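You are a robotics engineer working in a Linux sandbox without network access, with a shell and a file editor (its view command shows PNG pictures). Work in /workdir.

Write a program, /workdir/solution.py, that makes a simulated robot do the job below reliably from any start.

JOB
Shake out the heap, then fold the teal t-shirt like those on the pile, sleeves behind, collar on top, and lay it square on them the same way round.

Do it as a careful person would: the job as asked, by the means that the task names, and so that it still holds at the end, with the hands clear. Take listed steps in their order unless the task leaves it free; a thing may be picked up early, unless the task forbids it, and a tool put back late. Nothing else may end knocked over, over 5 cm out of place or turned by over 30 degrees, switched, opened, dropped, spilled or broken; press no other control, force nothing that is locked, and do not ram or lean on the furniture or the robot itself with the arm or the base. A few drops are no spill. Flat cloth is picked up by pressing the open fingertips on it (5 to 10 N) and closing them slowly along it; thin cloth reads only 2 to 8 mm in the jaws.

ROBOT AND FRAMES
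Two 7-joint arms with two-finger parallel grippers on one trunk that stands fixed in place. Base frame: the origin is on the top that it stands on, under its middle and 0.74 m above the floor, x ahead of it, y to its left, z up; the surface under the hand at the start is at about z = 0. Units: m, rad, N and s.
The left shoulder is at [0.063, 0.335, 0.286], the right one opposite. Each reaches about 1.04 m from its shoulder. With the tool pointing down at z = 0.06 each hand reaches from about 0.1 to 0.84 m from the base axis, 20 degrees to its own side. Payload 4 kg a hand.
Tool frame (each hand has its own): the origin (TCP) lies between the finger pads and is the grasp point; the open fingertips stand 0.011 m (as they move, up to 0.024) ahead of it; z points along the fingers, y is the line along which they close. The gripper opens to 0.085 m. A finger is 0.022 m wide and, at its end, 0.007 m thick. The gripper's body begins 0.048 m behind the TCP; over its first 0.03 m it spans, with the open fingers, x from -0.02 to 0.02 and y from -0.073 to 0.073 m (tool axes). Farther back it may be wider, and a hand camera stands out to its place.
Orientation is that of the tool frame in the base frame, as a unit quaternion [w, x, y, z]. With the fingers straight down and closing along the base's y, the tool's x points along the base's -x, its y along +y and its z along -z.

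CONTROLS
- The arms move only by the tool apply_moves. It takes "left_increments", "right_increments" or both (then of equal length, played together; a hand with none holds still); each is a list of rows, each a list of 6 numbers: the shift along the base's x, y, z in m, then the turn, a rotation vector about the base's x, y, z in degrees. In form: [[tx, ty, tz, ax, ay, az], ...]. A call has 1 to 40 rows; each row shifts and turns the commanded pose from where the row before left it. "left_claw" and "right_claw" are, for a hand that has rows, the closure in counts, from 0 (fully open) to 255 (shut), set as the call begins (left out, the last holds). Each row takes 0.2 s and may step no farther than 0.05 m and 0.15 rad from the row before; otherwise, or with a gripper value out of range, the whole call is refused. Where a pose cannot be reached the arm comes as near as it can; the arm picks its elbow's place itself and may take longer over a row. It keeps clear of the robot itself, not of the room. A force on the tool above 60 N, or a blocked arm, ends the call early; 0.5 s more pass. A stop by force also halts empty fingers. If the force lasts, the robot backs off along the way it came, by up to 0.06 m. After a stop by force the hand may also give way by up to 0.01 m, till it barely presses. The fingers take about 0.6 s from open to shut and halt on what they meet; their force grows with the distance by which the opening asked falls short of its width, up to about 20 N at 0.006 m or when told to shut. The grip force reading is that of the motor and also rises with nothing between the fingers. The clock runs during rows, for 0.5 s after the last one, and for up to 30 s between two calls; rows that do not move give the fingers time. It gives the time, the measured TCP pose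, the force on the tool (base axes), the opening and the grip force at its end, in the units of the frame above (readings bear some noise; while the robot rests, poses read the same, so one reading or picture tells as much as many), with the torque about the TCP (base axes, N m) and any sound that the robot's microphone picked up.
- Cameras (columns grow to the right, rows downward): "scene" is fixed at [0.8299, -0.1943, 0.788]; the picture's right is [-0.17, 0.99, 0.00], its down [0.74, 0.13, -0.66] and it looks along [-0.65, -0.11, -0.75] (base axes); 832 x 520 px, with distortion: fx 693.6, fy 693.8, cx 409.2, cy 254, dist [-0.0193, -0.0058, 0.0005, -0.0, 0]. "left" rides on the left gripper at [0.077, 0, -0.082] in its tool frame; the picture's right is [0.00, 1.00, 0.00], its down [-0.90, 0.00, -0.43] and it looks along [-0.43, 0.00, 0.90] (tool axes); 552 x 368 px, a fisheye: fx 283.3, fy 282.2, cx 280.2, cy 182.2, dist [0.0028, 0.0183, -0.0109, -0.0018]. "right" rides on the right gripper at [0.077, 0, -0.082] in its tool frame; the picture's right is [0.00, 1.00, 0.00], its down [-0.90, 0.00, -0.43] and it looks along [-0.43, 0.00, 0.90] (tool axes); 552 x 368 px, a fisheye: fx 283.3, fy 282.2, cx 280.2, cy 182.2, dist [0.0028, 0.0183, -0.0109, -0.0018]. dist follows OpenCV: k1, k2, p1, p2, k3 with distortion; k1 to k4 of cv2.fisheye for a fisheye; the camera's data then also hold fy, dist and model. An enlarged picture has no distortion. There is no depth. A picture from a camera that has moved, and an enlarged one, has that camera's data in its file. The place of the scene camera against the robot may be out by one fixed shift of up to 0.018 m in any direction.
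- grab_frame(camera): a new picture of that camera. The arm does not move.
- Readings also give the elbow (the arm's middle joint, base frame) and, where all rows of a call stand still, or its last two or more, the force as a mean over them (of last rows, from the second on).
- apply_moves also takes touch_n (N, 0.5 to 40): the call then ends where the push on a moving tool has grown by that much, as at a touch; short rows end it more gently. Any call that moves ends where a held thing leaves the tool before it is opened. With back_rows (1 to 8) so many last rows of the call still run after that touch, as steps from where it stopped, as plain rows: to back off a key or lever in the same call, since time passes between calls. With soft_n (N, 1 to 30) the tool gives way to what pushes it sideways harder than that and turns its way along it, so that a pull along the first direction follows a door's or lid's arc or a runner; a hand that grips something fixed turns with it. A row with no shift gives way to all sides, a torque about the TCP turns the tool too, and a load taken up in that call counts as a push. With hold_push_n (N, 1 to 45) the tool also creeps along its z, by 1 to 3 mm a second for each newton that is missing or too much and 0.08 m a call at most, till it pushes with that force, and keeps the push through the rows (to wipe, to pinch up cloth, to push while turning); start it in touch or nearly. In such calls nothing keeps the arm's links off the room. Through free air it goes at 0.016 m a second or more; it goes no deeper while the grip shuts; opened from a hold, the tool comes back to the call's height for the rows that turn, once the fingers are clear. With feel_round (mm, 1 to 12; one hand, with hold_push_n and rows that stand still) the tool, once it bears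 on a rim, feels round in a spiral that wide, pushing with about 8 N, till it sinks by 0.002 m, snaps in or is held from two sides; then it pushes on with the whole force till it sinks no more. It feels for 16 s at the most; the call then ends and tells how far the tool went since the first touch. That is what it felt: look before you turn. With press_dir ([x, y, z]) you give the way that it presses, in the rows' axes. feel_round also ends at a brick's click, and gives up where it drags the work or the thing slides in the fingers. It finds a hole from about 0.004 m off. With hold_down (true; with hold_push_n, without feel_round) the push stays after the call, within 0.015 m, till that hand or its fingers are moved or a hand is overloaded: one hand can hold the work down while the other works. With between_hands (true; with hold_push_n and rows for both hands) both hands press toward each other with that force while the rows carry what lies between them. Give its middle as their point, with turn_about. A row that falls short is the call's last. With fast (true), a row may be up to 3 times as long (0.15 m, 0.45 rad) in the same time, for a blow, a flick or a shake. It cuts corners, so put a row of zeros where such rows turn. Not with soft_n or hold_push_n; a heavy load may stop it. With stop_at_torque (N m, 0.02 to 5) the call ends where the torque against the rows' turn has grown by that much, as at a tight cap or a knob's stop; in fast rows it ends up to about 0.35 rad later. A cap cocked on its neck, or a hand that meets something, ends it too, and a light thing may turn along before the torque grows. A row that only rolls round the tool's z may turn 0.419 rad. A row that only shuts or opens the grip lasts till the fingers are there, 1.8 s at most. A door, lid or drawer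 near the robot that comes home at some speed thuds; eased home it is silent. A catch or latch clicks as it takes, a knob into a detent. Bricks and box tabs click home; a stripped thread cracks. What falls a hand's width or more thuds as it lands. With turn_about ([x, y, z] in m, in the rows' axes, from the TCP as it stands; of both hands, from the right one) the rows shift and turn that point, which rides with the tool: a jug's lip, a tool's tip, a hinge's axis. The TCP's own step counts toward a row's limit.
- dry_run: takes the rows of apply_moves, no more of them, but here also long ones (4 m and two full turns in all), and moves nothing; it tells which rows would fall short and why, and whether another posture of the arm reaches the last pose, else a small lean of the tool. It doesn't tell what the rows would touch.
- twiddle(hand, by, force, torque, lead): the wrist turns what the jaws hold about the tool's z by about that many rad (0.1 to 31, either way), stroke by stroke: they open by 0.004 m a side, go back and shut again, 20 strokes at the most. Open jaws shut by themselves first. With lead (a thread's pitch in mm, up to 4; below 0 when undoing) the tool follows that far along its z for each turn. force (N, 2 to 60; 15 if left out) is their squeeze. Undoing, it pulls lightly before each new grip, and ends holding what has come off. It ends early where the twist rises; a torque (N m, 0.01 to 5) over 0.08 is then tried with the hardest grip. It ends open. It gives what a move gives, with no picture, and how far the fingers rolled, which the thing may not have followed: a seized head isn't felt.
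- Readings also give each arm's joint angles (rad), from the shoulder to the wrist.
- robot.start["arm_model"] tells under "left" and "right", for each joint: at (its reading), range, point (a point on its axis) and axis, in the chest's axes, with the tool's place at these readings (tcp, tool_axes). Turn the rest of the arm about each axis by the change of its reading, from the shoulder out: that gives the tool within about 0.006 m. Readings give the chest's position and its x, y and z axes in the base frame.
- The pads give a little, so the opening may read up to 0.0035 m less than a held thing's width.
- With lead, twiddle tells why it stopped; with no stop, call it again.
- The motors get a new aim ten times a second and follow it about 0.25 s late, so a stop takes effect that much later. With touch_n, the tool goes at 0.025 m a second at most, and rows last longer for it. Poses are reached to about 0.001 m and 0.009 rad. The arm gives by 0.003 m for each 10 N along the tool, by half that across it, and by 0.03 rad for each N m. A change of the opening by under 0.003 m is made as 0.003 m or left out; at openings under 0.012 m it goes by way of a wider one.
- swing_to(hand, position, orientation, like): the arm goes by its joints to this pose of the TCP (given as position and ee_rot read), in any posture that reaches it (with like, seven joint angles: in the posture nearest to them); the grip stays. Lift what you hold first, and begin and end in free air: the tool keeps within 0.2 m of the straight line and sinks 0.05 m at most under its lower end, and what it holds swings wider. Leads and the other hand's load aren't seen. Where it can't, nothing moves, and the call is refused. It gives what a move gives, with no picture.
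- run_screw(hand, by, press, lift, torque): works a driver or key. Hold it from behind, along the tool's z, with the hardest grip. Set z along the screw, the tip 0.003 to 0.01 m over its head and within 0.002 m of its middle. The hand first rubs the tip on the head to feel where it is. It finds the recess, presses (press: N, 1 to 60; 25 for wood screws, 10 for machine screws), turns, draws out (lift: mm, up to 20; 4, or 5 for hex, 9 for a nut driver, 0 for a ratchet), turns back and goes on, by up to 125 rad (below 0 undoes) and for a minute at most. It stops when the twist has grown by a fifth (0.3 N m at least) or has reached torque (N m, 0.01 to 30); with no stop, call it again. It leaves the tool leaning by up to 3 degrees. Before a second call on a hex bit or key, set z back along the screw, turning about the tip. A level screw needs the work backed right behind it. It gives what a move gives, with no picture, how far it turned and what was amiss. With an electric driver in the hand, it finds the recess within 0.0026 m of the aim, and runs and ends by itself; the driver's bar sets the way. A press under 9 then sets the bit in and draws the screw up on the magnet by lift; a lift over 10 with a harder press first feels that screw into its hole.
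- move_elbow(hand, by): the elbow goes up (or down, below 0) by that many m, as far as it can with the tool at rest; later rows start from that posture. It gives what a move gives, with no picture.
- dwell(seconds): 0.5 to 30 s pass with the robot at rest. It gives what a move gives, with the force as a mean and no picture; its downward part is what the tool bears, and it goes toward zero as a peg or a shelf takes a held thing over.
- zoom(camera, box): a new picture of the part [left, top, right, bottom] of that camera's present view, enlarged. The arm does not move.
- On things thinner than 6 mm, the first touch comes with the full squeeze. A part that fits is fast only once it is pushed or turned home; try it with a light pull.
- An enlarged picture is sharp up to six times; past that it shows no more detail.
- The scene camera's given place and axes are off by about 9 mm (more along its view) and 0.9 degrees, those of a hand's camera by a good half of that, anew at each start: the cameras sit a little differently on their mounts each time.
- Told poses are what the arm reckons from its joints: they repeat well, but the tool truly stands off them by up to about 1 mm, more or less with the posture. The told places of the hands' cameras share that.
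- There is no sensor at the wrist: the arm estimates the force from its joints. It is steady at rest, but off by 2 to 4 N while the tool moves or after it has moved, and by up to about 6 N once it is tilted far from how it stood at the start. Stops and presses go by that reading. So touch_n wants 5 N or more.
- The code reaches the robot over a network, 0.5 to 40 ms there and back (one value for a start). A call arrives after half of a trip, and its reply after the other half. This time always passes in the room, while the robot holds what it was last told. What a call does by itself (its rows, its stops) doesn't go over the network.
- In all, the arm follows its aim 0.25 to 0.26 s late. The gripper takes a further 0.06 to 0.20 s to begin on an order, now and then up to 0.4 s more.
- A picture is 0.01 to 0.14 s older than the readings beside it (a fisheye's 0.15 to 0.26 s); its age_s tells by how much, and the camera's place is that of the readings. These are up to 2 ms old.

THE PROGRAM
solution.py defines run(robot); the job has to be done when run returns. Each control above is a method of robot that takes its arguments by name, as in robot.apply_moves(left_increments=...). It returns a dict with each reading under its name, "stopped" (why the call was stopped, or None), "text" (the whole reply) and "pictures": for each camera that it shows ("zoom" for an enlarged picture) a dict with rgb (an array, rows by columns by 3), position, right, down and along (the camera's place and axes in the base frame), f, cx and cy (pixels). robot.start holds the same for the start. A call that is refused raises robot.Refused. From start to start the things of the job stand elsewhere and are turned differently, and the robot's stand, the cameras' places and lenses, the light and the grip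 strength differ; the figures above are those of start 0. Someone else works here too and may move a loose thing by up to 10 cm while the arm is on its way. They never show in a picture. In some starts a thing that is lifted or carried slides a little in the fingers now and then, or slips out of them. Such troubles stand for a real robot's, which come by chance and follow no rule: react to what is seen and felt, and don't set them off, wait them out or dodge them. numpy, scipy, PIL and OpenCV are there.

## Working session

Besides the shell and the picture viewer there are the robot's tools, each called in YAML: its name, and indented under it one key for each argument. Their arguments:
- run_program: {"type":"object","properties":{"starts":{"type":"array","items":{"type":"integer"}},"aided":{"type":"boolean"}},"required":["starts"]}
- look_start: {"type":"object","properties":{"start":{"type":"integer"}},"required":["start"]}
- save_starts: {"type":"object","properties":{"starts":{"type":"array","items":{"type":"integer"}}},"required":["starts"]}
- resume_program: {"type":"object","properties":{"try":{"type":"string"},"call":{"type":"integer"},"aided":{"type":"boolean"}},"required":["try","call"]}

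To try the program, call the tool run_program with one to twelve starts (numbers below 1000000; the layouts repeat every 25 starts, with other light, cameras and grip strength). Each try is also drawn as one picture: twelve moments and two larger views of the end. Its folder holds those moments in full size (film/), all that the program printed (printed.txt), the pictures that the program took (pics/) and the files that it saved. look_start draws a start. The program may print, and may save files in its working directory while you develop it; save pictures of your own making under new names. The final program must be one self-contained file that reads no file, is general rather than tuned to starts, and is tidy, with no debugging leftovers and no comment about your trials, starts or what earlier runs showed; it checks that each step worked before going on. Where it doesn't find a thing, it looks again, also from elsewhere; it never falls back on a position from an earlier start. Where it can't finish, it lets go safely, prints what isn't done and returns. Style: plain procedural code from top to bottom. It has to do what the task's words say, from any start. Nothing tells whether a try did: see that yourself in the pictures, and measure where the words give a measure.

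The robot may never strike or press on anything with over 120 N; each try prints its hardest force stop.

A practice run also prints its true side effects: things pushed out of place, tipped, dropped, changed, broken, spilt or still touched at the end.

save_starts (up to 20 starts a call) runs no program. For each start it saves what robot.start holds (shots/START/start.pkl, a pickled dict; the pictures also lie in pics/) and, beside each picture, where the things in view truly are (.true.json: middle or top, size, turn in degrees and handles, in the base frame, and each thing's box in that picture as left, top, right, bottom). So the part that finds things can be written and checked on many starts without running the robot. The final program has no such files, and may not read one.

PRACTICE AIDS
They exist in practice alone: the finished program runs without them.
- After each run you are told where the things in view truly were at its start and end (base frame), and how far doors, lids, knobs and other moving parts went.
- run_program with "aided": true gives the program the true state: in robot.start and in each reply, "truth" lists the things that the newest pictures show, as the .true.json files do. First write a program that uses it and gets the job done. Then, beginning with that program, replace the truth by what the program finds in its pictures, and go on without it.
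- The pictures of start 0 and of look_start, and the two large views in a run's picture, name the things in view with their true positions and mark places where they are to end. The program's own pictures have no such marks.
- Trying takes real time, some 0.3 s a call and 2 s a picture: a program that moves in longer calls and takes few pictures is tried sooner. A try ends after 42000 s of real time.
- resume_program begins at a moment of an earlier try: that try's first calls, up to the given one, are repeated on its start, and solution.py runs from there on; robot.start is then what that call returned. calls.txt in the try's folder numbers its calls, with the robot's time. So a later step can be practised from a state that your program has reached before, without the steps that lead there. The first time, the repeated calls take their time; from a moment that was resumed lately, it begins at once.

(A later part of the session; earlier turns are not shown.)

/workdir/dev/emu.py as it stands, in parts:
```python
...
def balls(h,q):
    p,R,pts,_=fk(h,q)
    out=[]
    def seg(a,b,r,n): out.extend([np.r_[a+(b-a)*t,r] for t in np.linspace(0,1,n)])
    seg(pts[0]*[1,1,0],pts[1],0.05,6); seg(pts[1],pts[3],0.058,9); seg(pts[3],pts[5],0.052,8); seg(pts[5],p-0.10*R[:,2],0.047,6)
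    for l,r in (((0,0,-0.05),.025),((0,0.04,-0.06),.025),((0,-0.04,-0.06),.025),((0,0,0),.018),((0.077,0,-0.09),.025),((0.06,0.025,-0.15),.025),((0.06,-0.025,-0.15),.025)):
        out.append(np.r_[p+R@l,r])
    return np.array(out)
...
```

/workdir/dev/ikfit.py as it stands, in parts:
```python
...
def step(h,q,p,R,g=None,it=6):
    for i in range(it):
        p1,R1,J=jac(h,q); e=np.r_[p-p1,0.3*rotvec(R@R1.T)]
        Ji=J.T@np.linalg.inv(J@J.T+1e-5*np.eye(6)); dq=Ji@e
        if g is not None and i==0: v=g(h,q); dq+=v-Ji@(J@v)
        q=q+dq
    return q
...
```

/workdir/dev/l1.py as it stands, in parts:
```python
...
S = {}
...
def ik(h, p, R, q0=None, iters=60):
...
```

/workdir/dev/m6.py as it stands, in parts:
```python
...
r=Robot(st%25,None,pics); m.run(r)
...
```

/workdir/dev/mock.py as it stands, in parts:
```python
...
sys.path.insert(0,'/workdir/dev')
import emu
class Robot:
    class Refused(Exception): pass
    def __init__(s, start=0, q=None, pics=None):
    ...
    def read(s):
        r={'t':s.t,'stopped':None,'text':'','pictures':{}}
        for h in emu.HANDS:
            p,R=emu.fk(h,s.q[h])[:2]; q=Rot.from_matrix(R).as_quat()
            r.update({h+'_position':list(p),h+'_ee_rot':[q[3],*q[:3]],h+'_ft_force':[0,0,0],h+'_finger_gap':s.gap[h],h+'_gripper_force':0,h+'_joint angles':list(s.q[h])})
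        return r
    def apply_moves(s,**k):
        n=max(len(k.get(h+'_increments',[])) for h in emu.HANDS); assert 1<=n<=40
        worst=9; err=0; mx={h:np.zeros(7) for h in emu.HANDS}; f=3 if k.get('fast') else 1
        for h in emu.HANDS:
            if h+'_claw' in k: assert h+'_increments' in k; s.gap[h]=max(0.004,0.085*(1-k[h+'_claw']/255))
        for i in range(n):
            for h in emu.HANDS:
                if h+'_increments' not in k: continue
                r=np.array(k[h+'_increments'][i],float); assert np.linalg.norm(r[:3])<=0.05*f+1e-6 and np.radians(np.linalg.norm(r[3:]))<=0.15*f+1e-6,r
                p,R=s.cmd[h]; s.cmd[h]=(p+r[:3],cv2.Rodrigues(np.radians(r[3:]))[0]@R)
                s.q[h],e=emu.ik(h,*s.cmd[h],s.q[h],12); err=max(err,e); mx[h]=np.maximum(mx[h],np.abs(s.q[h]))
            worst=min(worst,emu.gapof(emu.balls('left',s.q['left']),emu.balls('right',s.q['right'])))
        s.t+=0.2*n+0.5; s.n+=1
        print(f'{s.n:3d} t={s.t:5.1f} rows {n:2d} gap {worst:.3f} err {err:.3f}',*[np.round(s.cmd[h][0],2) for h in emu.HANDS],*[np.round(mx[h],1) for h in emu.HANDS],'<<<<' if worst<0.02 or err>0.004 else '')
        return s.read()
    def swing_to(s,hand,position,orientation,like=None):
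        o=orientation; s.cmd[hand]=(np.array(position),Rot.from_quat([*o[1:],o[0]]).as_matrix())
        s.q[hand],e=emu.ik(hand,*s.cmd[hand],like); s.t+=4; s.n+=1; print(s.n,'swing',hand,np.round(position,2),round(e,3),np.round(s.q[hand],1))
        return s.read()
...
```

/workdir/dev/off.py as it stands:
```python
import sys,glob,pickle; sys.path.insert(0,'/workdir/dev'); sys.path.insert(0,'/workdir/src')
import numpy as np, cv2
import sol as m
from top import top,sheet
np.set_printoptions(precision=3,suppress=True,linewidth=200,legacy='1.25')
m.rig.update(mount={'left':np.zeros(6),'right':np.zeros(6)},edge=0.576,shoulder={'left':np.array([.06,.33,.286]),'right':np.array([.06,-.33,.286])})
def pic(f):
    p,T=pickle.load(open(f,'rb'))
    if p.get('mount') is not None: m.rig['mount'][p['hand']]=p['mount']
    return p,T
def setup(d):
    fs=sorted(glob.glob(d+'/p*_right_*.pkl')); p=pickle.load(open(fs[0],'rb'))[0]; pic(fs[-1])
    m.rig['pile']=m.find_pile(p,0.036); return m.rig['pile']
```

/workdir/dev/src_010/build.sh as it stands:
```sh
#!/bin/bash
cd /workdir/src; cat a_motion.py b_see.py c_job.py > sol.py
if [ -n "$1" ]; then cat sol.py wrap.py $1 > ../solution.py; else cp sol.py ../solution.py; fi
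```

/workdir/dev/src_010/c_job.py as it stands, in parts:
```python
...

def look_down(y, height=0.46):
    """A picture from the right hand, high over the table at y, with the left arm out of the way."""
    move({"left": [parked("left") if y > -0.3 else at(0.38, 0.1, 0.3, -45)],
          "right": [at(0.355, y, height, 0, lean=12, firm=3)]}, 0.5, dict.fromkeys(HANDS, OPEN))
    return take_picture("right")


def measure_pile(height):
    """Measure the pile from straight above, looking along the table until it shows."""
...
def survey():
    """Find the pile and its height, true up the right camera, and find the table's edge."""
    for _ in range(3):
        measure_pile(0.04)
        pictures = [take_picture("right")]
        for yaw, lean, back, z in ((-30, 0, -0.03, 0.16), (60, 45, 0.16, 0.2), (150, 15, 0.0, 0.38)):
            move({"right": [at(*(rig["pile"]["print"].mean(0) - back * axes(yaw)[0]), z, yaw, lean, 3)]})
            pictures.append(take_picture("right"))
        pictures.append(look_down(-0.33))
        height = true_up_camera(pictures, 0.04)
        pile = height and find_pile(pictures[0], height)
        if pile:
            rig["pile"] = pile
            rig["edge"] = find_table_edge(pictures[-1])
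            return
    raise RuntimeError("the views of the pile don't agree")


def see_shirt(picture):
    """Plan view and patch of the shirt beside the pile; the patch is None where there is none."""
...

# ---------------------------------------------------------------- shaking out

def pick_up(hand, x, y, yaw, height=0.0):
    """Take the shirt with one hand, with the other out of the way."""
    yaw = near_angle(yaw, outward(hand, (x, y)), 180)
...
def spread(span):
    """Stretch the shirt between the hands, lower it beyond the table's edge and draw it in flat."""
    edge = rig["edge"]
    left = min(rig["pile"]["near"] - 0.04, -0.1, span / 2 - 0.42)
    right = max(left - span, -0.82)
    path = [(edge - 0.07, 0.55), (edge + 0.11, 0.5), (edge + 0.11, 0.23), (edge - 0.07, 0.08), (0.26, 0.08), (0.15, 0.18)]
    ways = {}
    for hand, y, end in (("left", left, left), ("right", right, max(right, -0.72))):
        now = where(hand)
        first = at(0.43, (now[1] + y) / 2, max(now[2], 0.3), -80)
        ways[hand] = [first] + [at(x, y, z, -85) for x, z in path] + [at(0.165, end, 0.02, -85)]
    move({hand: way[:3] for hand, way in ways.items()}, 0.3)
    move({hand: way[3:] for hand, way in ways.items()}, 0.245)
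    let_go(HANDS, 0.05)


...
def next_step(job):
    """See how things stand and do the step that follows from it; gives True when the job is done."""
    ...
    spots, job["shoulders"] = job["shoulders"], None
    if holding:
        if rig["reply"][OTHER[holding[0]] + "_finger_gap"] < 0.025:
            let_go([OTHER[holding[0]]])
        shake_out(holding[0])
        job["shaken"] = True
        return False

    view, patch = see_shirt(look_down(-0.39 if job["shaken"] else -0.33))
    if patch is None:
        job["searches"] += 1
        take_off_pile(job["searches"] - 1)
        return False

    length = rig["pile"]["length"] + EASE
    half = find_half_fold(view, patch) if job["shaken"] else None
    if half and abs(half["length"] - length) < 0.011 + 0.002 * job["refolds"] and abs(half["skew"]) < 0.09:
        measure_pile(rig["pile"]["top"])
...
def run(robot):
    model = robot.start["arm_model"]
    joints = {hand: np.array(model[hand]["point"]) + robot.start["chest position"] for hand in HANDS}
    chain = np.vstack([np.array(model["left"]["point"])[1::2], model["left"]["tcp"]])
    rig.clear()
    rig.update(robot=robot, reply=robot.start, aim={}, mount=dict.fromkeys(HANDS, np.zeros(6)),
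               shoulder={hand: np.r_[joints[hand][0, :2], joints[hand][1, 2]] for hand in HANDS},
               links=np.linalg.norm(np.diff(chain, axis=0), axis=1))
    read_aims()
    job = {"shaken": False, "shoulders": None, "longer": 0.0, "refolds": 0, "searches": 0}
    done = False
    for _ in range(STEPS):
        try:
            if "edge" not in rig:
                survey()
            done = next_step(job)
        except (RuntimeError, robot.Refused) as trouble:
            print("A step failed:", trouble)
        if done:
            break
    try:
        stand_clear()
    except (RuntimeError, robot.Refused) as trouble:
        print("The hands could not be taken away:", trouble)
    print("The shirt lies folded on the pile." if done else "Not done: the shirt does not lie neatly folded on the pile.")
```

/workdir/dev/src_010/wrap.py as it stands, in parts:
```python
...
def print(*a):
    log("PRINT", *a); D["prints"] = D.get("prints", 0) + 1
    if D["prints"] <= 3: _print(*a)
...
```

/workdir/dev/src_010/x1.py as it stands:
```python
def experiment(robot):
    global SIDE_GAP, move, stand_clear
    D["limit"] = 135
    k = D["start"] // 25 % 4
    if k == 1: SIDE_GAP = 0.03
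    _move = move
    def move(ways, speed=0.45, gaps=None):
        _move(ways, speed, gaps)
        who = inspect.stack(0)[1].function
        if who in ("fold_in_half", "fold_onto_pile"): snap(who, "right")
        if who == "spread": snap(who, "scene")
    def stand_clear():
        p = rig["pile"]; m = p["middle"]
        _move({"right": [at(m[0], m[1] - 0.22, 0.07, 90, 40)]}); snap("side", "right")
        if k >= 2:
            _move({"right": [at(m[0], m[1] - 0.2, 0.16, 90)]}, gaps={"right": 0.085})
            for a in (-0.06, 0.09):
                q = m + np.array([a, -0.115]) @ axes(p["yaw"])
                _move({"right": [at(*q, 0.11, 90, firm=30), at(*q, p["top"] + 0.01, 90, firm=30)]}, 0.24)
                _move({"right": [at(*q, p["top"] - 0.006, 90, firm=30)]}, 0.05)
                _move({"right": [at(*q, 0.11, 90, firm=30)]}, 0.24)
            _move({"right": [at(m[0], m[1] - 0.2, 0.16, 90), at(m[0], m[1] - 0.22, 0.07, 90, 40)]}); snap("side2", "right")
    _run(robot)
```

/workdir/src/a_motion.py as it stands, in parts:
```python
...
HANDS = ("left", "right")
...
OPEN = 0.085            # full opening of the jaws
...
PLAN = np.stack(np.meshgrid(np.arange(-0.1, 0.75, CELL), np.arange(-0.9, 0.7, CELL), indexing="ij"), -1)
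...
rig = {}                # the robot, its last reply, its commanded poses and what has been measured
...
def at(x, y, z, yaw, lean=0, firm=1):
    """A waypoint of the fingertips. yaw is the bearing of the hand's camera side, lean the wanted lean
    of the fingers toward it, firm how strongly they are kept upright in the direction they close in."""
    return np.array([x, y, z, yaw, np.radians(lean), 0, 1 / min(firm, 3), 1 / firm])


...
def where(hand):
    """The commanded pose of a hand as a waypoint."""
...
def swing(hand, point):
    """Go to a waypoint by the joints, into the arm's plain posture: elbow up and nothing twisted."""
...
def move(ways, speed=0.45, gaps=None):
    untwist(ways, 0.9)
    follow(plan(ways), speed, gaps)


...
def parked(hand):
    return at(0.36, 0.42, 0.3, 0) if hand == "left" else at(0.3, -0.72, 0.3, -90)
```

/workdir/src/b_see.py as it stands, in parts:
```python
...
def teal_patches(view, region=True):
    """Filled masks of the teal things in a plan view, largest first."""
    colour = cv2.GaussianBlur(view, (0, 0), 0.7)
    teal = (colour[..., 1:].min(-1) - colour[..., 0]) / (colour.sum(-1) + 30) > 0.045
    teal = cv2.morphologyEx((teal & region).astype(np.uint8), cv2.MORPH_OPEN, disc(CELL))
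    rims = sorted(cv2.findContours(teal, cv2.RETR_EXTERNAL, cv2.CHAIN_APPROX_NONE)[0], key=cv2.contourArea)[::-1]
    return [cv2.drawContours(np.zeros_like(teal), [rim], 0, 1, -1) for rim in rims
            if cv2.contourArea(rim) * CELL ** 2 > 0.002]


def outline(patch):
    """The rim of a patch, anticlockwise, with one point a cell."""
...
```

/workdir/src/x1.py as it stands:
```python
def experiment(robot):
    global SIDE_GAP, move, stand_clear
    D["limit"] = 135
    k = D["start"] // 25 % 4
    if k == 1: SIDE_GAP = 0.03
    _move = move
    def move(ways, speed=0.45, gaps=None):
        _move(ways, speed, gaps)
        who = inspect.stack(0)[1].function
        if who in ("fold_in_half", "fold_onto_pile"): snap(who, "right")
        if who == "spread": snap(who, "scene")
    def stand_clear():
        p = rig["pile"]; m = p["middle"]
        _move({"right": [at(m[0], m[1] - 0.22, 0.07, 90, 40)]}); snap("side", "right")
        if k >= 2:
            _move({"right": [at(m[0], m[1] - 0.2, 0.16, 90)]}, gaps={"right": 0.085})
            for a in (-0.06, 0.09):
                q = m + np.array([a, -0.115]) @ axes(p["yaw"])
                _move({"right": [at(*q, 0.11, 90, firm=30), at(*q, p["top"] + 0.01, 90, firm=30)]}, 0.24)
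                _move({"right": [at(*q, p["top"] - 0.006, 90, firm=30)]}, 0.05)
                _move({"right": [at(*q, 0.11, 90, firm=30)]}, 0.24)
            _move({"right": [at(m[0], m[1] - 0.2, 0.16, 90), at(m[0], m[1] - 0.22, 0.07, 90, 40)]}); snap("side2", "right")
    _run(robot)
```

```bash
cd /workdir/src; python3 - <<'EOF'
s=open('b_see.py').read()
s=s.replace('''    teal = (colour[..., 1:].min(-1) - colour[..., 0]) / (colour.sum(-1) + 30) > 0.045
''','''    tint = (colour[..., 1:].min(-1) - colour[..., 0]) / (colour.sum(-1) + 30)
    teal = tint > 0.45 * np.median(np.r_[tint[tint > 0.07], 0.1])
''')
open('b_see.py','w').write(s)
s=open('c_job.py').read()
s=s.replace('''def look_down(y, height=0.46):
    """A picture from the right hand, high over the table at y, with the left arm out of the way."""
    move({"left": [parked("left") if y > -0.3 else at(0.38, 0.1, 0.3, -45)],
          "right": [at(0.355, y, height, 0, lean=12, firm=3)]}, 0.5, dict.fromkeys(HANDS, OPEN))
''','''def look_down(y, height=0.46, x=0.355):
    """A picture from the right hand, high over the table at y, with the left arm out of the way."""
    move({"left": [parked("left") if y > -0.25 else at(0.38, 0.1, 0.3, -45)],
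          "right": [at(x, y, height, 0, lean=130 * (0.45 - x), firm=3)]}, 0.5, dict.fromkeys(HANDS, OPEN))
''')
s=s.replace('''    path = [(edge - 0.07, 0.55), (edge + 0.11, 0.5), (edge + 0.11, 0.23), (edge - 0.07, 0.08), (0.26, 0.08), (0.15, 0.18)]
''','''    path = [(edge - 0.07, 0.55), (edge + 0.11, 0.5), (edge + 0.11, 0.23), (edge - 0.07, 0.08)]
''').replace('''[at(0.165, end, 0.02, -85)]''','''[at(0.21, end, 0.07, -85), at(0.16, end, 0.02, -85)]''')
s=s.replace('''    view, patch = see_shirt(look_down(-0.39 if job["shaken"] else -0.33))
''','''    view, patch = see_shirt(look_down(-0.39, x=0.43)) if job["shaken"] else see_heap()
''')
s=s.replace('''

# ---------------------------------------------------------------- shaking out
''','''

def see_heap():
    """The same for the heap, seen from right over it so that its height doesn't shift its outline."""
    over = np.array([0.355, -0.32])
    for _ in range(2):
        view, patch = see_shirt(look_down(over[1], x=over[0]))
        off = 0 if patch is None else PLAN[patch > 0].mean(0) - over
        if np.linalg.norm(off) < 0.05:
            break
        over = np.clip(over + 0.85 * off, [0.28, -0.6], [0.46, 0])
    return view, patch


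# ---------------------------------------------------------------- shaking out
''')
s=s.replace('''    for _ in range(3):
        measure_pile(0.04)
''','''    swing("left", parked("left"))
    swing("right", at(0.4, -0.2, 0.4, 0))
    for _ in range(3):
        measure_pile(0.04)
''').replace("pictures.append(look_down(-0.33))","pictures.append(look_down(-0.32))")
s=s.replace('''            done = next_step(job)
        except (RuntimeError, robot.Refused) as trouble:
            print("A step failed:", trouble)
        if done:
''','''            done, failures = next_step(job), 0
        except (RuntimeError, robot.Refused) as trouble:
            print("A step failed:", trouble)
            failures += 1
        if done or failures > 5:
''').replace("    done = False\n","    done, failures = False, 0\n")
open('c_job.py','w').write(s)
s=open('x1.py').read()
s=s.replace('D["limit"] = 135','D["limit"] = 165').replace('''        p = rig["pile"]; m''','''        if "edge" not in rig: return
        p = rig["pile"]; m''')
open('x1.py','w').write(s)
s=open('../dev/mock.py').read()
s=s.replace("import emu\n","import emu\nfrom ikfit import step\n")
s=s.replace('''s.q[h],e=emu.ik(h,*s.cmd[h],s.q[h],12); err=max(err,e); mx[h]=np.maximum(mx[h],np.abs(s.q[h]))''','''s.q[h]=step(h,step(h,s.q[h],p+r[:3]/2,cv2.Rodrigues(np.radians(r[3:])/2)[0]@R),*s.cmd[h])
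                lo,hi=emu.S['arm'][h]['range'].T; over=np.maximum(s.q[h]-hi,lo-s.q[h]); err=max(err,over.max()); mx[h]=np.where(abs(s.q[h])>abs(mx[h]),s.q[h],mx[h])
                b=emu.balls(h,s.q[h]); back=min(back,(b[:,0]-b[:,3]).min())''').replace("worst=9; err=0;","worst=9; err=0; back=9;")
s=s.replace("gap {worst:.3f} err {err:.3f}',","gap {worst:.3f} over {err:.2f} back {back:.2f}',").replace("or err>0.004 else","or err>0.004 or back<-0.22 else")
s=s.replace("s.q[hand],e=emu.ik(hand,*s.cmd[hand],like); s.t+=4;","q0=s.q[hand]; s.q[hand],e=emu.ik(hand,*s.cmd[hand],like); s.t+=0.8+abs(q0-s.q[hand]).max()/0.35;")
open('../dev/mock.py','w').write(s)
EOF
./build.sh x1.py; cd ../dev; python3 m6.py 50 2>&1 | sed -e 's/  */ /g' -e 's/\[ /[/g' | cut -c1-200
```

```text
true mount [0.002 -0.001 0.002 -0.008 0.01 -0.001]
1 swing left [0.36 0.42 0.32] 0.0 [-0.3 0. -0. 1.8 0. 1.3 0.3]
2 swing right [0.4 -0.2 0.42] 0.0 [0.4 0.1 -0. 1.4 0. 1.7 -0.4]
 3 t= 15.3 rows 5 gap 0.196 over 0.00 back 0.00 [0.36 0.42 0.32] [0.35 0.1 0.44] [-0.3 0. -0. 1.8 0. 1.3 0.3] [1. 0.5 -0.2 1.3 0.3 1.8 -1.1] 
 4 t= 17.4 rows 3 gap 0.186 over 0.00 back 0.01 [0.36 0.42 0.32] [0.41 0.12 0.18] [0. 0. 0. 0. 0. 0. 0.] [0.9 0.7 -0.2 1.2 0.2 1.6 -1.5] 
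 5 t= 19.8 rows 7 gap 0.201 over 0.00 back 0.00 [0.36 0.42 0.32] [0.3 -0.02 0.22] [0. 0. 0. 0. 0. 0. 0.] [0.9 0.7 -1. 2.4 0.5 1.1 -1.4] 
6 swing right [0.3 -0.02 0.22] 0.0 [0.7 0. -0.1 2.4 -0.8 0.2 1. ]
 7 t= 25.9 rows 7 gap 0.194 over 0.00 back 0.01 [0.36 0.42 0.32] [0.39 0.13 0.4 ] [0. 0. 0. 0. 0. 0. 0.] [0.7 0.7 -0.1 2.3 -0.7 1.9 1.7] 
 8 t= 28.7 rows 9 gap 0.203 over 0.00 back -0.08 [0.38 0.1 0.32] [0.35 -0.32 0.48] [-0.3 0.2 -0.5 1.8 0.1 1.4 0.3] [0.7 0.6 0.2 1.5 -0.3 1.8 1.6] 
 9 t= 29.9 rows 1 gap 0.284 over 0.00 back -0.07 [0.38 0.1 0.32] [0.35 -0.32 0.48] [0.3 0.2 -0.5 1.6 0.1 1.4 0.1] [0.4 -0.2 0.2 1.5 0.1 1.6 -0.1] 
 10 t= 32.1 rows 6 gap 0.066 over 0.00 back -0.08 [0.25 -0.23 0.27] [0.3 -0.72 0.32] [1. 0.8 -0.5 1.5 0.3 1.5 -0.6] [-0.4 0.4 0.9 1.6 -0.3 1.6 -0.3] 
 11 t= 33.0 rows 2 gap 0.068 over 0.00 back 0.01 [0.25 -0.23 0.16] [0.3 -0.72 0.32] [1. 0.8 -0.5 1.2 0.4 1.4 -0.6] [0. 0. 0. 0. 0. 0. 0.] 
 12 t= 34.1 rows 3 gap 0.079 over 0.00 back 0.01 [0.25 -0.23 0.04] [0.3 -0.72 0.32] [1. 1. -0.5 1.3 0.4 1.1 -0.7] [0. 0. 0. 0. 0. 0. 0.] 
 13 t= 35.2 rows 3 gap 0.092 over 0.00 back 0.01 [0.25 -0.23 0.02] [0.3 -0.72 0.32] [1. 1. -0.4 1.3 0.4 1. -0.7] [0. 0. 0. 0. 0. 0. 0.] 
 14 t= 35.9 rows 1 gap 0.094 over 0.00 back 0.01 [0.25 -0.23 0.02] [0.3 -0.72 0.32] [1. 1. -0.4 1.3 0.4 0.9 -0.7] [0. 0. 0. 0. 0. 0. 0.] 
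 15 t= 36.6 rows 1 gap 0.094 over 0.00 back 0.01 [0.25 -0.23 0.02] [0.3 -0.72 0.32] [1. 1. -0.4 1.3 0.4 0.9 -0.7] [0. 0. 0. 0. 0. 0. 0.] 
16 swing right [0.3 -0.72 0.32] 0.0 [-1. 0.3 0. 1.4 0. 1.4 -0.6]
 17 t= 43.3 rows 14 gap 0.102 over 0.00 back -0.00 [0.37 -0.23 0.88] [0.3 -0.72 0.32] [1. 0.9 -0.6 1.3 0.4 1.7 -0.6] [-1. 0.4 0. 1.4 0. 1.4 -0.6] 
 18 t= 46.2 rows 12 gap 0.248 over 0.00 back 0.00 [0.37 -0.23 0.88] [0.3 -0.72 0.32] [0.8 0.3 -0.9 1.1 0.6 1. -0.2] [0. 0. 0. 0. 0. 0. 0.] 
 19 t= 47.7 rows 5 gap 0.102 over 0.00 back 0.01 [0.32 -0.45 0.8 ] [0.3 -0.72 0.32] [1.1 0.7 -0.8 0.5 0.8 0.9 -0.3] [0. 0. 0. 0. 0. 0. 0.] 
 20 t= 50.4 rows 11 gap 0.101 over 0.00 back -0.01 [0.37 -0.05 0.62] [0.38 -0.54 0.3 ] [1.1 0.6 -0.7 1.2 0.8 1.3 -0.5] [-1. 0.4 -0.1 1.6 -0.1 1.5 -0.9] 
 21 t= 52.4 rows 5 gap 0.197 over 0.00 back -0.00 [0.37 -0.05 0.62] [0.48 -0.26 0.15] [0. 0. 0. 0. 0. 0. 0.] [-0.7 0.5 -0.3 1.8 -0.1 1.3 -1.6] 
 22 t= 53.5 rows 3 gap 0.202 over 0.00 back 0.00 [0.37 -0.05 0.62] [0.48 -0.26 0.04] [0. 0. 0. 0. 0. 0. 0.] [-0. 0.7 -0.2 1.9 0.2 0.8 -1.7] 
 23 t= 54.6 rows 3 gap 0.204 over 0.00 back 0.00 [0.37 -0.05 0.62] [0.48 -0.26 0.02] [0. 0. 0. 0. 0. 0. 0.] [0. 0.7 -0.2 1.9 0.2 0.5 -1.8] 
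 24 t= 55.3 rows 1 gap 0.205 over 0.00 back 0.00 [0.37 -0.05 0.62] [0.48 -0.26 0.02] [0. 0. 0. 0. 0. 0. 0.] [0. 0.7 -0.2 1.9 0.2 0.5 -1.7] 
 25 t= 56.0 rows 1 gap 0.205 over 0.00 back 0.00 [0.37 -0.05 0.62] [0.48 -0.26 0.02] [0. 0. 0. 0. 0. 0. 0.] [0. 0.7 -0.2 1.9 0.2 0.5 -1.7] 
 26 t= 60.1 rows 18 gap 0.216 over 0.00 back -0.00 [0.67 -0.09 0.52] [0.67 -0.81 0.52] [0.6 0.7 -0.6 1.1 0.4 1.8 0.8] [-0.9 0.7 -0.3 2. 0.2 1.8 -1.7] 
 27 t= 64.4 rows 19 gap 0.114 over 0.00 back -0.00 [0.16 -0.1 0.04] [0.16 -0.72 0.04] [1.1 1. -0.6 1.9 0.5 1.4 0.8] [-1.4 1. -0.1 2. 0.1 1.3 -0.8] 
 28 t= 65.1 rows 1 gap 0.114 over 0.00 back -0.00 [0.16 -0.1 0.04] [0.16 -0.72 0.04] [1.1 0.7 -0.4 1.9 0.5 0.7 -0.3] [-1.4 0.6 -0.1 2. 0.1 0.5 -0.3] 
 29 t= 66.2 rows 3 gap 0.106 over 0.00 back -0.00 [0.16 -0.1 0.17] [0.16 -0.72 0.17] [1. 0.7 -0.6 1.8 0.4 1. -0.3] [-1.5 0.5 -0.2 2. 0.1 0.9 -0.3] 
 30 t= 68.1 rows 7 gap 0.135 over 0.00 back -0.00 [0.38 0.1 0.32] [0.43 -0.39 0.48] [0.9 0.5 -0.6 1.8 0.3 1.4 -0.1] [-1.4 0.3 -0.8 1.9 0.2 1.8 -0.2] 
 31 t= 70.3 rows 6 gap 0.133 over 0.00 back -0.00 [0.19 -0.12 0.15] [0.47 -0.43 0.15] [1.1 0.6 -0.4 1.7 0.2 1.3 -1.1] [-0.8 0.5 -0.8 1.8 0.3 1.7 -1.3] 
 32 t= 71.4 rows 3 gap 0.132 over 0.00 back -0.00 [0.19 -0.12 0.04] [0.47 -0.43 0.04] [1.1 0.8 -0.3 1.7 0.3 0.9 -1.2] [-0.5 0.7 -0.4 1.9 0.4 0.8 -1.5] 
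 33 t= 72.3 rows 2 gap 0.131 over 0.00 back -0.00 [0.19 -0.12 0.02] [0.47 -0.43 0.02] [1.1 0.8 -0.3 1.8 0.3 0.7 -1.2] [-0.5 0.7 -0.3 2. 0.4 0.5 -1.5] 
 34 t= 73.0 rows 1 gap 0.131 over 0.00 back -0.00 [0.19 -0.12 0.02] [0.47 -0.43 0.02] [1.1 0.8 -0.3 1.8 0.3 0.6 -1.2] [-0.5 0.7 -0.3 2. 0.4 0.5 -1.5] 
 35 t= 73.7 rows 1 gap 0.131 over 0.00 back -0.00 [0.19 -0.12 0.02] [0.47 -0.43 0.02] [1.1 0.8 -0.3 1.8 0.3 0.6 -1.2] [-0.5 0.7 -0.3 2. 0.4 0.5 -1.5] 
 36 t= 76.8 rows 13 gap 0.125 over 0.00 back -0.02 [0.25 -0.17 0.65] [0.25 -0.59 0.65] [1.1 0.7 -0.6 1.7 0.4 1.8 -1.2] [-1.2 0.7 -0.5 1.9 0.4 1.9 -1.4] 
 37 t= 77.5 rows 1 gap 0.137 over 0.00 back -0.02 [0.25 -0.17 0.65] [0.25 -0.59 0.65] [1. 0.4 -0.6 0.4 0.4 1.8 0.3] [-1.2 -0.1 -0.1 0.9 -0.1 1.9 -0.6] 
 38 t= 80.6 rows 13 gap 0.146 over 0.00 back -0.02 [0.57 -0.18 0.34] [0.57 -0.59 0.34] [1. 0.9 -0.6 0.6 0.4 1.7 0.7] [-1.2 0.6 -0.4 1.1 0.3 1.9 -1.3] 
 39 t= 83.7 rows 13 gap 0.112 over 0.00 back -0.00 [0.25 -0.19 0.03] [0.25 -0.59 0.03] [1. 0.9 -0.5 1.5 0.5 1.5 0.6] [-1.1 0.6 -0.4 2.3 0.4 1.5 -1.3] 
 40 t= 84.4 rows 1 gap 0.112 over 0.00 back -0.00 [0.25 -0.19 0.03] [0.25 -0.59 0.03] [1. 0.9 -0.4 1.5 0.5 0.9 0. ] [-1.1 0.6 -0.3 2.3 0.4 0.3 -1.1] 
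 41 t= 85.5 rows 3 gap 0.106 over 0.00 back -0.00 [0.25 -0.19 0.17] [0.25 -0.59 0.17] [1. 0.9 -0.5 1.4 0.4 1.2 0.1] [-1.4 0.5 -0.5 2.2 0.4 0.8 -1. ] 
 42 t= 87.2 rows 6 gap 0.138 over 0.00 back -0.00 [0.38 0.1 0.32] [0.43 -0.39 0.48] [0.9 0.7 -0.5 1.6 0.3 1.4 0.1] [-1.4 0.3 -1. 2. 0.2 1.8 -0.7] 
43 swing right [0.43 -0.39 0.48] 0.0 [-0.2 0.1 -0. 1.1 -0. 1.8 0.2]
 44 t= 93.3 rows 7 gap 0.170 over 0.00 back 0.00 [0.36 0.42 0.32] [0.35 0.13 0.44] [0.3 0.2 -0.3 1.8 0.1 1.4 0.3] [0.9 0.6 -0.4 1.3 0.4 1.8 -1.2] 
 45 t= 96.1 rows 9 gap 0.065 over 0.00 back 0.00 [0.52 -0.25 0.16] [0.28 -0.26 0.16] [0.9 1.1 -0.3 1.8 0.2 1.4 -1. ] [0.9 0.5 -0.5 2.4 0.4 1.7 -1.2] 
 46 t= 97.2 rows 3 gap 0.040 over 0.00 back 0.00 [0.52 -0.25 0.04] [0.28 -0.26 0.04] [0.9 1.3 -0.2 0.5 0.3 1.4 -1. ] [0.2 0.5 -0.2 2.5 0.2 0.5 -0.5] 
 47 t= 98.1 rows 2 gap 0.040 over 0.00 back 0.00 [0.52 -0.25 0.02] [0.28 -0.26 0.02] [0.9 1.3 -0.1 0.5 0.3 1.3 -1. ] [0.2 0.6 -0.1 2.5 0.2 0.2 -0.5] 
 48 t= 98.8 rows 1 gap 0.040 over 0.00 back 0.00 [0.52 -0.25 0.03] [0.28 -0.26 0.03] [0.9 1.3 -0.1 0.5 0.3 1.3 -1. ] [0.2 0.5 -0.1 2.5 0.2 0.2 -0.5] 
 49 t= 99.5 rows 1 gap 0.040 over 0.00 back 0.00 [0.52 -0.25 0.03] [0.28 -0.26 0.03] [0.9 1.3 -0.1 0.5 0.3 1.3 -1. ] [0.2 0.5 -0.1 2.5 0.2 0.2 -0.5] 
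 50 t=104.2 rows 21 gap 0.046 over 0.00 back -0.12 [0.5 0.18 0.54] [0.26 0.16 0.54] [0.9 1.3 -0.3 0.7 0.2 1.9 -1. ] [0.9 0.6 -1. 2.5 0.6 2. -1.3] 
 51 t=104.9 rows 1 gap 0.058 over 0.00 back 0.00 [0.5 0.18 0.54] [0.26 0.16 0.54] [0.1 0.3 -0.2 0.7 0. 1.9 -0.4] [0.9 0.6 -0.9 0.5 0.6 2. -1.3] 
 52 t=107.4 rows 10 gap 0.062 over 0.00 back 0.00 [0.52 -0.02 0.33] [0.28 -0.04 0.33] [0.5 0.6 -0.3 0.9 0.2 1.9 -0.8] [0.9 0.5 -1. 1.7 0.5 1.9 -1.3] 
53 swing right [0.28 -0.04 0.33] 0.0 [0.9 0.1 -0. 1.7 -0. 1.3 -0.9]
 54 t=114.0 rows 12 gap 0.044 over 0.00 back 0.00 [0.5 0.25 0.08] [0.26 0.24 0.08] [0.5 0.6 -0.3 1.8 0.2 1.5 -0.8] [1.2 0.9 -0.1 1.7 0. 1.2 -1.1] 
 55 t=114.7 rows 1 gap 0.044 over 0.00 back 0.00 -> find_pile {'middle': [0.3703, 0.1316], 'yaw': 2.7152, 'length': 0.336, 'width': 0.2606, 'top': 0.04, 'print': [[0.3866, 0.0942], [0.3855, 0.169]], '
 -> true_up_camera 0.0395
 -> find_pile {'middle': [0.3666, 0.1252], 'yaw': 2.6119, 'length': 0.3352, 'width': 0.2601, 'top': 0.0395, 'print': [[0.3835, 0.0879], [0.3821, 0.1626]], 'near': -0.012}
 -> find_table_edge 0.568
 -> find_pile {'middle': [0.3667, 0.125], 'yaw': 2.8482, 'length': 0.3348, 'width': 0.2599, 'top': 0.0395, 'print': [[0.3834, 0.0878], [0.382, 0.1626]], 'near': -0.012}
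 -> find_tip [0.23, -0.214]
 -> grip_on_tip [0.2492, -0.2252, 130]
 -> grip_on_tip [0.475, -0.2636, 100]
 -> take_lowest_corner 0.72
 -> find_pile {'middle': [0.3667, 0.125], 'yaw': 3.0126, 'length': 0.3366, 'width': 0.2606, 'top': 0.0395, 'print': [[0.3835, 0.0879], [0.3821, 0.1626]], 'near': -0.0135}
 -> find_half_fold None
 -> find_shoulders {'left': [0.1904, -0.1249, -23.4334], 'right': [0.4657, -0.4265, -74.6819]}
 -> find_pile {'middle': [0.3669, 0.1252], 'yaw': 2.6402, 'length': 0.3359, 'width': 0.2608, 'top': 0.0395, 'print': [[0.3835, 0.0879], [0.3821, 0.1626]], 'near': -0.0136}
 -> find_half_fold {'fold': [0.5456, -0.3868], 'yaw': 0.8495, 'length': 0.3407, 'skew': -0.034}
 -> find_pile {'middle': [0.367, 0.1253], 'yaw': 2.6429, 'length': 0.3357, 'width': 0.2606, 'top': 0.0395, 'print': [[0.3836, 0.0879], [0.3822, 0.1625]], 'near': -0.012}
 -> find_pile {'middle': [0.3676, 0.1252], 'yaw': 2.757, 'length': 0.3289, 'width': 0.2561, 'top': 0.0495, 'print': [[0.3841, 0.0885], [0.3828, 0.1617]], 'near': -0.01}
 -> lies_square True
mount [0.002 -0.001 0.002 -0.007 0.01 -0.001]
 [0.5 0.25 0.08] [0.26 0.24 0.08] [0. 0.6 -0.2 1.8 0.2 0.7 -0.4] [1.2 0.9 -0.1 1.2 -0. 1.1 -1.1] 
 56 t=115.6 rows 2 gap 0.046 over 0.00 back 0.00 [0.5 0.25 0.17] [0.26 0.24 0.17] [-0. 0.5 -0.3 1.8 0.2 0.9 -0.4] [1.2 0.9 -0.1 1.1 -0. 1.2 -1.1] 
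 57 t=117.1 rows 5 gap 0.040 over 0.00 back -0.00 [0.36 0.42 0.32] [0.35 0.13 0.44] [-0.5 0.4 -0.3 1.8 0.1 1.3 0.3] [1.1 0.7 -0.1 1.1 0.1 1.8 -1.2] 
 58 t=119.5 rows 7 gap 0.196 over 0.00 back 0.00 [0.36 0.42 0.32] [0.37 -0.11 0.09] [0. 0. 0. 0. 0. 0. 0.] [1.1 0.6 -0.6 2.3 -0.9 1.6 2.1] 
 59 t=120.4 rows 2 gap 0.385 over 0.00 back 0.00 [0.36 0.42 0.32] [0.37 -0.08 0.18] [0. 0. 0. 0. 0. 0. 0.] [0.2 0.4 -0.4 2.2 -0.7 0.7 1.8] 
 60 t=121.9 rows 5 gap 0.281 over 0.00 back 0.00 [0.36 0.42 0.32] [0.31 0.01 0.07] [0. 0. 0. 0. 0. 0. 0.] [0.9 0.6 -0.2 2.1 -0.4 0.7 1.3] 
 61 t=122.8 rows 2 gap 0.279 over 0.00 back 0.01 [0.36 0.42 0.32] [0.31 0.01 0.06] [0. 0. 0. 0. 0. 0. 0.] [0.9 0.6 -0. 1.9 -0. 0.6 0.7] 
 62 t=123.7 rows 2 gap 0.270 over 0.00 back 0.01 [0.36 0.42 0.32] [0.31 0.01 0.13] [0. 0. 0. 0. 0. 0. 0.] [0.9 0.5 -0. 1.9 -0. 0.8 0.7] 
 63 t=125.4 rows 6 gap 0.276 over 0.00 back 0.01 [0.36 0.42 0.32] [0.46 0.01 0.07] [0. 0. 0. 0. 0. 0. 0.] [0.9 0.8 0. 1.8 -0. 1. 0.9] 
 64 t=126.3 rows 2 gap 0.304 over 0.00 back 0.01 [0.36 0.42 0.32] [0.46 0.01 0.06] [0. 0. 0. 0. 0. 0. 0.] [0.7 0.8 0. 1.5 -0. 0.8 0.9] 
 65 t=127.2 rows 2 gap 0.282 over 0.00 back 0.01 [0.36 0.42 0.32] [0.46 0.01 0.13] [0. 0. 0. 0. 0. 0. 0.] [0.7 0.7 0. 1.5 -0. 1. 0.9] 
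 66 t=128.3 rows 3 gap 0.323 over 0.00 back 0.00 [0.36 0.42 0.32] [0.37 -0.1 0.09] [0. 0. 0. 0. 0. 0. 0.] [0.6 0.5 -0.3 2.2 -0.5 0.9 1.6] 
The shirt lies folded on the pile.
```

```bash
cd /workdir/src; sed -i 's/    untwist(ways, 0.9)/    untwist([hand for hand in ways if not holds(hand)], 0.9)/' a_motion.py; ./build.sh x1.py; cd ../dev; python3 m6.py 50 2>&1 | sed -e 's/  */ /g' -e 's/\[ /[/g' | cut -c1-200 | grep -E "<<<|^ 5[2-6] |shirt"; cd ..; python3 - <<'EOF'
import sys; sys.path.insert(0,'dev')
from off import *
for d in sorted(glob.glob('runs/010*')):
    if not glob.glob(d+'/p001*'): continue
    P=setup(d); print(d,P['middle'],round(P['yaw'],1),round(P['length'],3),round(P['width'],3))
EOF
```

```text
 52 t=107.4 rows 10 gap 0.062 over 0.00 back 0.00 [0.52 -0.02 0.33] [0.28 -0.04 0.33] [0.5 0.6 -0.3 0.9 0.2 1.9 -0.8] [0.9 0.5 -1. 1.7 0.5 1.9 -1.3] 
 53 t=110.3 rows 12 gap 0.044 over 0.00 back 0.00 [0.5 0.25 0.08] [0.26 0.24 0.08] [0.5 0.6 -0.3 1.8 0.2 1.5 -0.8] [0.9 1. -1. 1.7 0.6 1.3 -1.5] 
 54 t=111.0 rows 1 gap 0.044 over 0.00 back 0.00 [0.5 0.25 0.08] [0.26 0.24 0.08] [0. 0.6 -0.2 1.8 0.2 0.7 -0.4] -> find_pile {'middle': [0.3703, 0.1316], 'yaw': 2.7152, 'length': 0.336, 'width': 0.26
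 55 t=111.9 rows 2 gap 0.046 over 0.00 back 0.00 [0.5 0.25 0.17] [0.26 0.24 0.17] [-0. 0.5 -0.3 1.8 0.2 0.9 -0.4] [0.9 1. -0.8 1.1 0.6 1.3 -1.5] 
 56 t=113.4 rows 5 gap 0.040 over 0.00 back -0.00 [0.36 0.42 0.32] [0.35 0.13 0.44] [-0.5 0.4 -0.3 1.8 0.1 1.3 0.3] [0.8 0.8 -0.8 1.1 0.6 1.9 -1.5] 
The shirt lies folded on the pile.
runs/010_start107 [0.365 0.136] 1.4 0.347 0.27
runs/010_start108 [0.37  0.118] -0.3 0.348 0.27
runs/010_start109 [0.373 0.116] 0.5 0.348 0.27
runs/010_start112 [0.363 0.091] 5.8 0.348 0.271
runs/010_start135 [0.374 0.113] 0.5 0.351 0.272
runs/010_start136 [0.368 0.14 ] 3.3 0.348 0.271
runs/010_start138 [0.366 0.127] -3.1 0.346 0.27
runs/010_start141 [0.368 0.066] 0.5 0.348 0.27
runs/010_start164 [0.374 0.127] 1.9 0.347 0.27
runs/010_start165 [0.366 0.13 ] -0.7 0.349 0.272
runs/010_start167 [0.369 0.121] -0.9 0.354 0.275
```

run_program:
  starts: [107,108,112,135,138,141,165,171]
  aided: true

```text
start 107: the program ran to its end; ended at 133 s after 64 calls; force stops 0; side effects: staff tee is still touched; picture: runs/013_start107/film.png
truly, at the start (base frame, m): teal t-shirt middle [0.36, -0.294, 0.041], its own corners (two of the hem, then the upper outer ends) [[0.347, -0.199, 0.009], [0.382, -0.302, 0.001], [0.253, -0.208, 0.008], [0.424, -0.218, 0.001]], the middle of its top edge [0.325, -0.4, 0.004], 12% lying open; folded teal t-shirt middle [0.364, 0.131, 0.029], turned 92.0 degrees; folded teal t-shirt middle [0.347, 0.126, 0.009], turned 89.0 degrees
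truly, at the end (base frame, m): teal t-shirt middle [0.385, -0.196, 0.023], its own corners (two of the hem, then the upper outer ends) [[0.373, -0.074, 0.088], [0.545, -0.263, 0.007], [0.133, -0.063, 0.006], [0.628, -0.307, -0.04]], the middle of its top edge [0.438, -0.107, 0.002], 26% lying open; folded teal t-shirt middle [0.347, 0.126, 0.009], turned 89.0 degrees; folded teal t-shirt middle [0.364, 0.131, 0.029], turned 92.0 degrees
A step failed: the arms have no room for a move
A step failed: the arms have no room for a move
A step failed: the arms have no room for a move

start 108: the program ran to its end; ended at 132 s after 64 calls; force stops 0; side effects: staff tee is still touched; picture: runs/013_start108/film.png
truly, at the start (base frame, m): teal t-shirt middle [0.36, -0.294, 0.041], its own corners (two of the hem, then the upper outer ends) [[0.347, -0.199, 0.009], [0.382, -0.302, 0.001], [0.253, -0.208, 0.008], [0.424, -0.218, 0.001]], the middle of its top edge [0.325, -0.4, 0.004], 12% lying open; folded teal t-shirt middle [0.366, 0.119, 0.029], turned 90.0 degrees; folded teal t-shirt middle [0.349, 0.116, 0.009], turned 88.0 degrees
truly, at the end (base frame, m): teal t-shirt middle [0.395, -0.145, 0.03], its own corners (two of the hem, then the upper outer ends) [[0.372, -0.084, 0.09], [0.409, -0.279, 0.019], [0.162, -0.063, 0.006], [0.479, -0.379, 0.01]], the middle of its top edge [0.481, -0.044, 0.022], 24% lying open; folded teal t-shirt middle [0.366, 0.119, 0.029], turned 90.0 degrees; folded teal t-shirt middle [0.349, 0.116, 0.009], turned 88.0 degrees
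A step failed: the arms have no room for a move
A step failed: the arms have no room for a move
A step failed: the arms have no room for a move

start 112: the program ran to its end; ended at 127 s after 63 calls; force stops 0; side effects: staff tee is still touched; picture: runs/013_start112/film.png
truly, at the start (base frame, m): teal t-shirt middle [0.36, -0.294, 0.041], its own corners (two of the hem, then the upper outer ends) [[0.347, -0.199, 0.009], [0.382, -0.302, 0.001], [0.253, -0.208, 0.008], [0.424, -0.218, 0.001]], the middle of its top edge [0.325, -0.4, 0.004], 12% lying open; folded teal t-shirt middle [0.358, 0.091, 0.029], turned 96.0 degrees; folded teal t-shirt middle [0.344, 0.08, 0.009], turned 93.0 degrees
truly, at the end (base frame, m): teal t-shirt middle [0.375, -0.214, 0.023], its own corners (two of the hem, then the upper outer ends) [[0.363, -0.114, 0.089], [0.404, -0.365, 0.021], [0.155, -0.051, 0.003], [0.477, -0.457, 0.011]], the middle of its top edge [0.475, -0.103, 0.008], 28% lying open; folded teal t-shirt middle [0.344, 0.08, 0.009], turned 93.0 degrees; folded teal t-shirt middle [0.358, 0.091, 0.029], turned 96.0 degrees
A step failed: the arms have no room for a move
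A step failed: the arms have no room for a move
A step failed: the arms have no room for a move

start 135: the program ran to its end; ended at 134 s after 64 calls; force stops 0; side effects: staff tee is still touched; picture: runs/013_start135/film.png
truly, at the start (base frame, m): teal t-shirt middle [0.36, -0.294, 0.041], its own corners (two of the hem, then the upper outer ends) [[0.347, -0.199, 0.009], [0.382, -0.302, 0.001], [0.253, -0.208, 0.008], [0.424, -0.218, 0.001]], the middle of its top edge [0.325, -0.4, 0.004], 12% lying open; folded teal t-shirt middle [0.37, 0.115, 0.029], turned 91.0 degrees; folded teal t-shirt middle [0.353, 0.109, 0.009], turned 89.0 degrees
truly, at the end (base frame, m): teal t-shirt middle [0.381, -0.245, 0.019], its own corners (two of the hem, then the upper outer ends) [[0.37, -0.091, 0.07], [0.517, -0.369, 0.006], [0.14, -0.056, 0.006], [0.594, -0.444, -0.022]], the middle of its top edge [0.457, -0.12, 0.002], 30% lying open; folded teal t-shirt middle [0.37, 0.115, 0.029], turned 91.0 degrees; folded teal t-shirt middle [0.353, 0.109, 0.009], turned 89.0 degrees
A step failed: the arms have no room for a move
A step failed: the arms have no room for a move
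A step failed: the arms have no room for a move

start 138: the program ran to its end; ended at 128 s after 64 calls; force stops 0; side effects: staff tee is still touched; picture: runs/013_start138/film.png
truly, at the start (base frame, m): teal t-shirt middle [0.36, -0.294, 0.041], its own corners (two of the hem, then the upper outer ends) [[0.347, -0.199, 0.009], [0.382, -0.302, 0.001], [0.253, -0.208, 0.008], [0.424, -0.218, 0.001]], the middle of its top edge [0.325, -0.4, 0.004], 12% lying open; folded teal t-shirt middle [0.362, 0.13, 0.029], turned 87.0 degrees; folded teal t-shirt middle [0.345, 0.13, 0.009], turned 85.0 degrees
truly, at the end (base frame, m): teal t-shirt middle [0.385, -0.214, 0.023], its own corners (two of the hem, then the upper outer ends) [[0.366, -0.081, 0.085], [0.521, -0.305, 0.006], [0.133, -0.07, 0.008], [0.618, -0.357, -0.042]], the middle of its top edge [0.447, -0.113, 0.002], 27% lying open; folded teal t-shirt middle [0.362, 0.13, 0.029], turned 87.0 degrees; folded teal t-shirt middle [0.345, 0.13, 0.009], turned 85.0 degrees
A step failed: the arms have no room for a move
A step failed: the arms have no room for a move
A step failed: the arms have no room for a move

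start 141: the program ran to its end; ended at 129 s after 63 calls; force stops 0; side effects: staff tee is still touched; picture: runs/013_start141/film.png
truly, at the start (base frame, m): teal t-shirt middle [0.36, -0.294, 0.041], its own corners (two of the hem, then the upper outer ends) [[0.347, -0.199, 0.009], [0.382, -0.302, 0.001], [0.253, -0.208, 0.008], [0.424, -0.218, 0.001]], the middle of its top edge [0.325, -0.4, 0.004], 12% lying open; folded teal t-shirt middle [0.364, 0.066, 0.029], turned 90.0 degrees; folded teal t-shirt middle [0.347, 0.063, 0.009], turned 88.0 degrees
truly, at the end (base frame, m): teal t-shirt middle [0.393, -0.255, 0.025], its own corners (two of the hem, then the upper outer ends) [[0.369, -0.14, 0.091], [0.505, -0.378, 0.015], [0.151, -0.076, 0.006], [0.606, -0.416, -0.063]], the middle of its top edge [0.459, -0.148, 0.002], 27% lying open; folded teal t-shirt middle [0.364, 0.066, 0.029], turned 90.0 degrees; folded teal t-shirt middle [0.347, 0.063, 0.009], turned 88.0 degrees
A step failed: the arms have no room for a move
A step failed: the arms have no room for a move
A step failed: the arms have no room for a move

start 165: the program ran to its end; ended at 142 s after 74 calls; force stops 0; side effects: none; picture: runs/013_start165/film.png
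truly, at the start (base frame, m): teal t-shirt middle [0.36, -0.294, 0.041], its own corners (two of the hem, then the upper outer ends) [[0.347, -0.199, 0.009], [0.382, -0.302, 0.001], [0.253, -0.208, 0.008], [0.424, -0.218, 0.001]], the middle of its top edge [0.325, -0.4, 0.004], 12% lying open; folded teal t-shirt middle [0.361, 0.132, 0.029], turned 90.0 degrees; folded teal t-shirt middle [0.344, 0.129, 0.009], turned 87.0 degrees
truly, at the end (base frame, m): teal t-shirt middle [0.369, -0.234, 0.012], its own corners (two of the hem, then the upper outer ends) [[0.246, -0.11, 0.015], [0.533, -0.339, 0.009], [0.15, -0.065, 0.004], [0.613, -0.379, -0.041]], the middle of its top edge [0.454, -0.139, 0.002], 30% lying open; folded teal t-shirt middle [0.361, 0.132, 0.029], turned 90.0 degrees; folded teal t-shirt middle [0.344, 0.129, 0.009], turned 87.0 degrees
A step failed: the arms have no room for a move
A step failed: the arms have no room for a move
A step failed: the arms have no room for a move

start 171: the program ran to its end; ended at 146 s after 74 calls; force stops 0; side effects: none; picture: runs/013_start171/film.png
truly, at the start (base frame, m): teal t-shirt middle [0.36, -0.294, 0.041], its own corners (two of the hem, then the upper outer ends) [[0.347, -0.199, 0.009], [0.382, -0.302, 0.001], [0.253, -0.208, 0.008], [0.424, -0.218, 0.001]], the middle of its top edge [0.325, -0.4, 0.004], 12% lying open; folded teal t-shirt middle [0.368, 0.144, 0.029], turned 93.0 degrees; folded teal t-shirt middle [0.352, 0.137, 0.009], turned 90.0 degrees
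truly, at the end (base frame, m): teal t-shirt middle [0.386, -0.188, 0.011], its own corners (two of the hem, then the upper outer ends) [[0.265, -0.117, 0.015], [0.557, -0.257, 0.007], [0.14, -0.062, 0.006], [0.609, -0.323, -0.058]], the middle of its top edge [0.445, -0.116, 0.002], 30% lying open; folded teal t-shirt middle [0.352, 0.137, 0.009], turned 90.0 degrees; folded teal t-shirt middle [0.368, 0.144, 0.029], turned 93.0 degrees
A step failed: the arms have no room for a move
A step failed: the arms have no room for a move
A step failed: the arms have no room for a move
```

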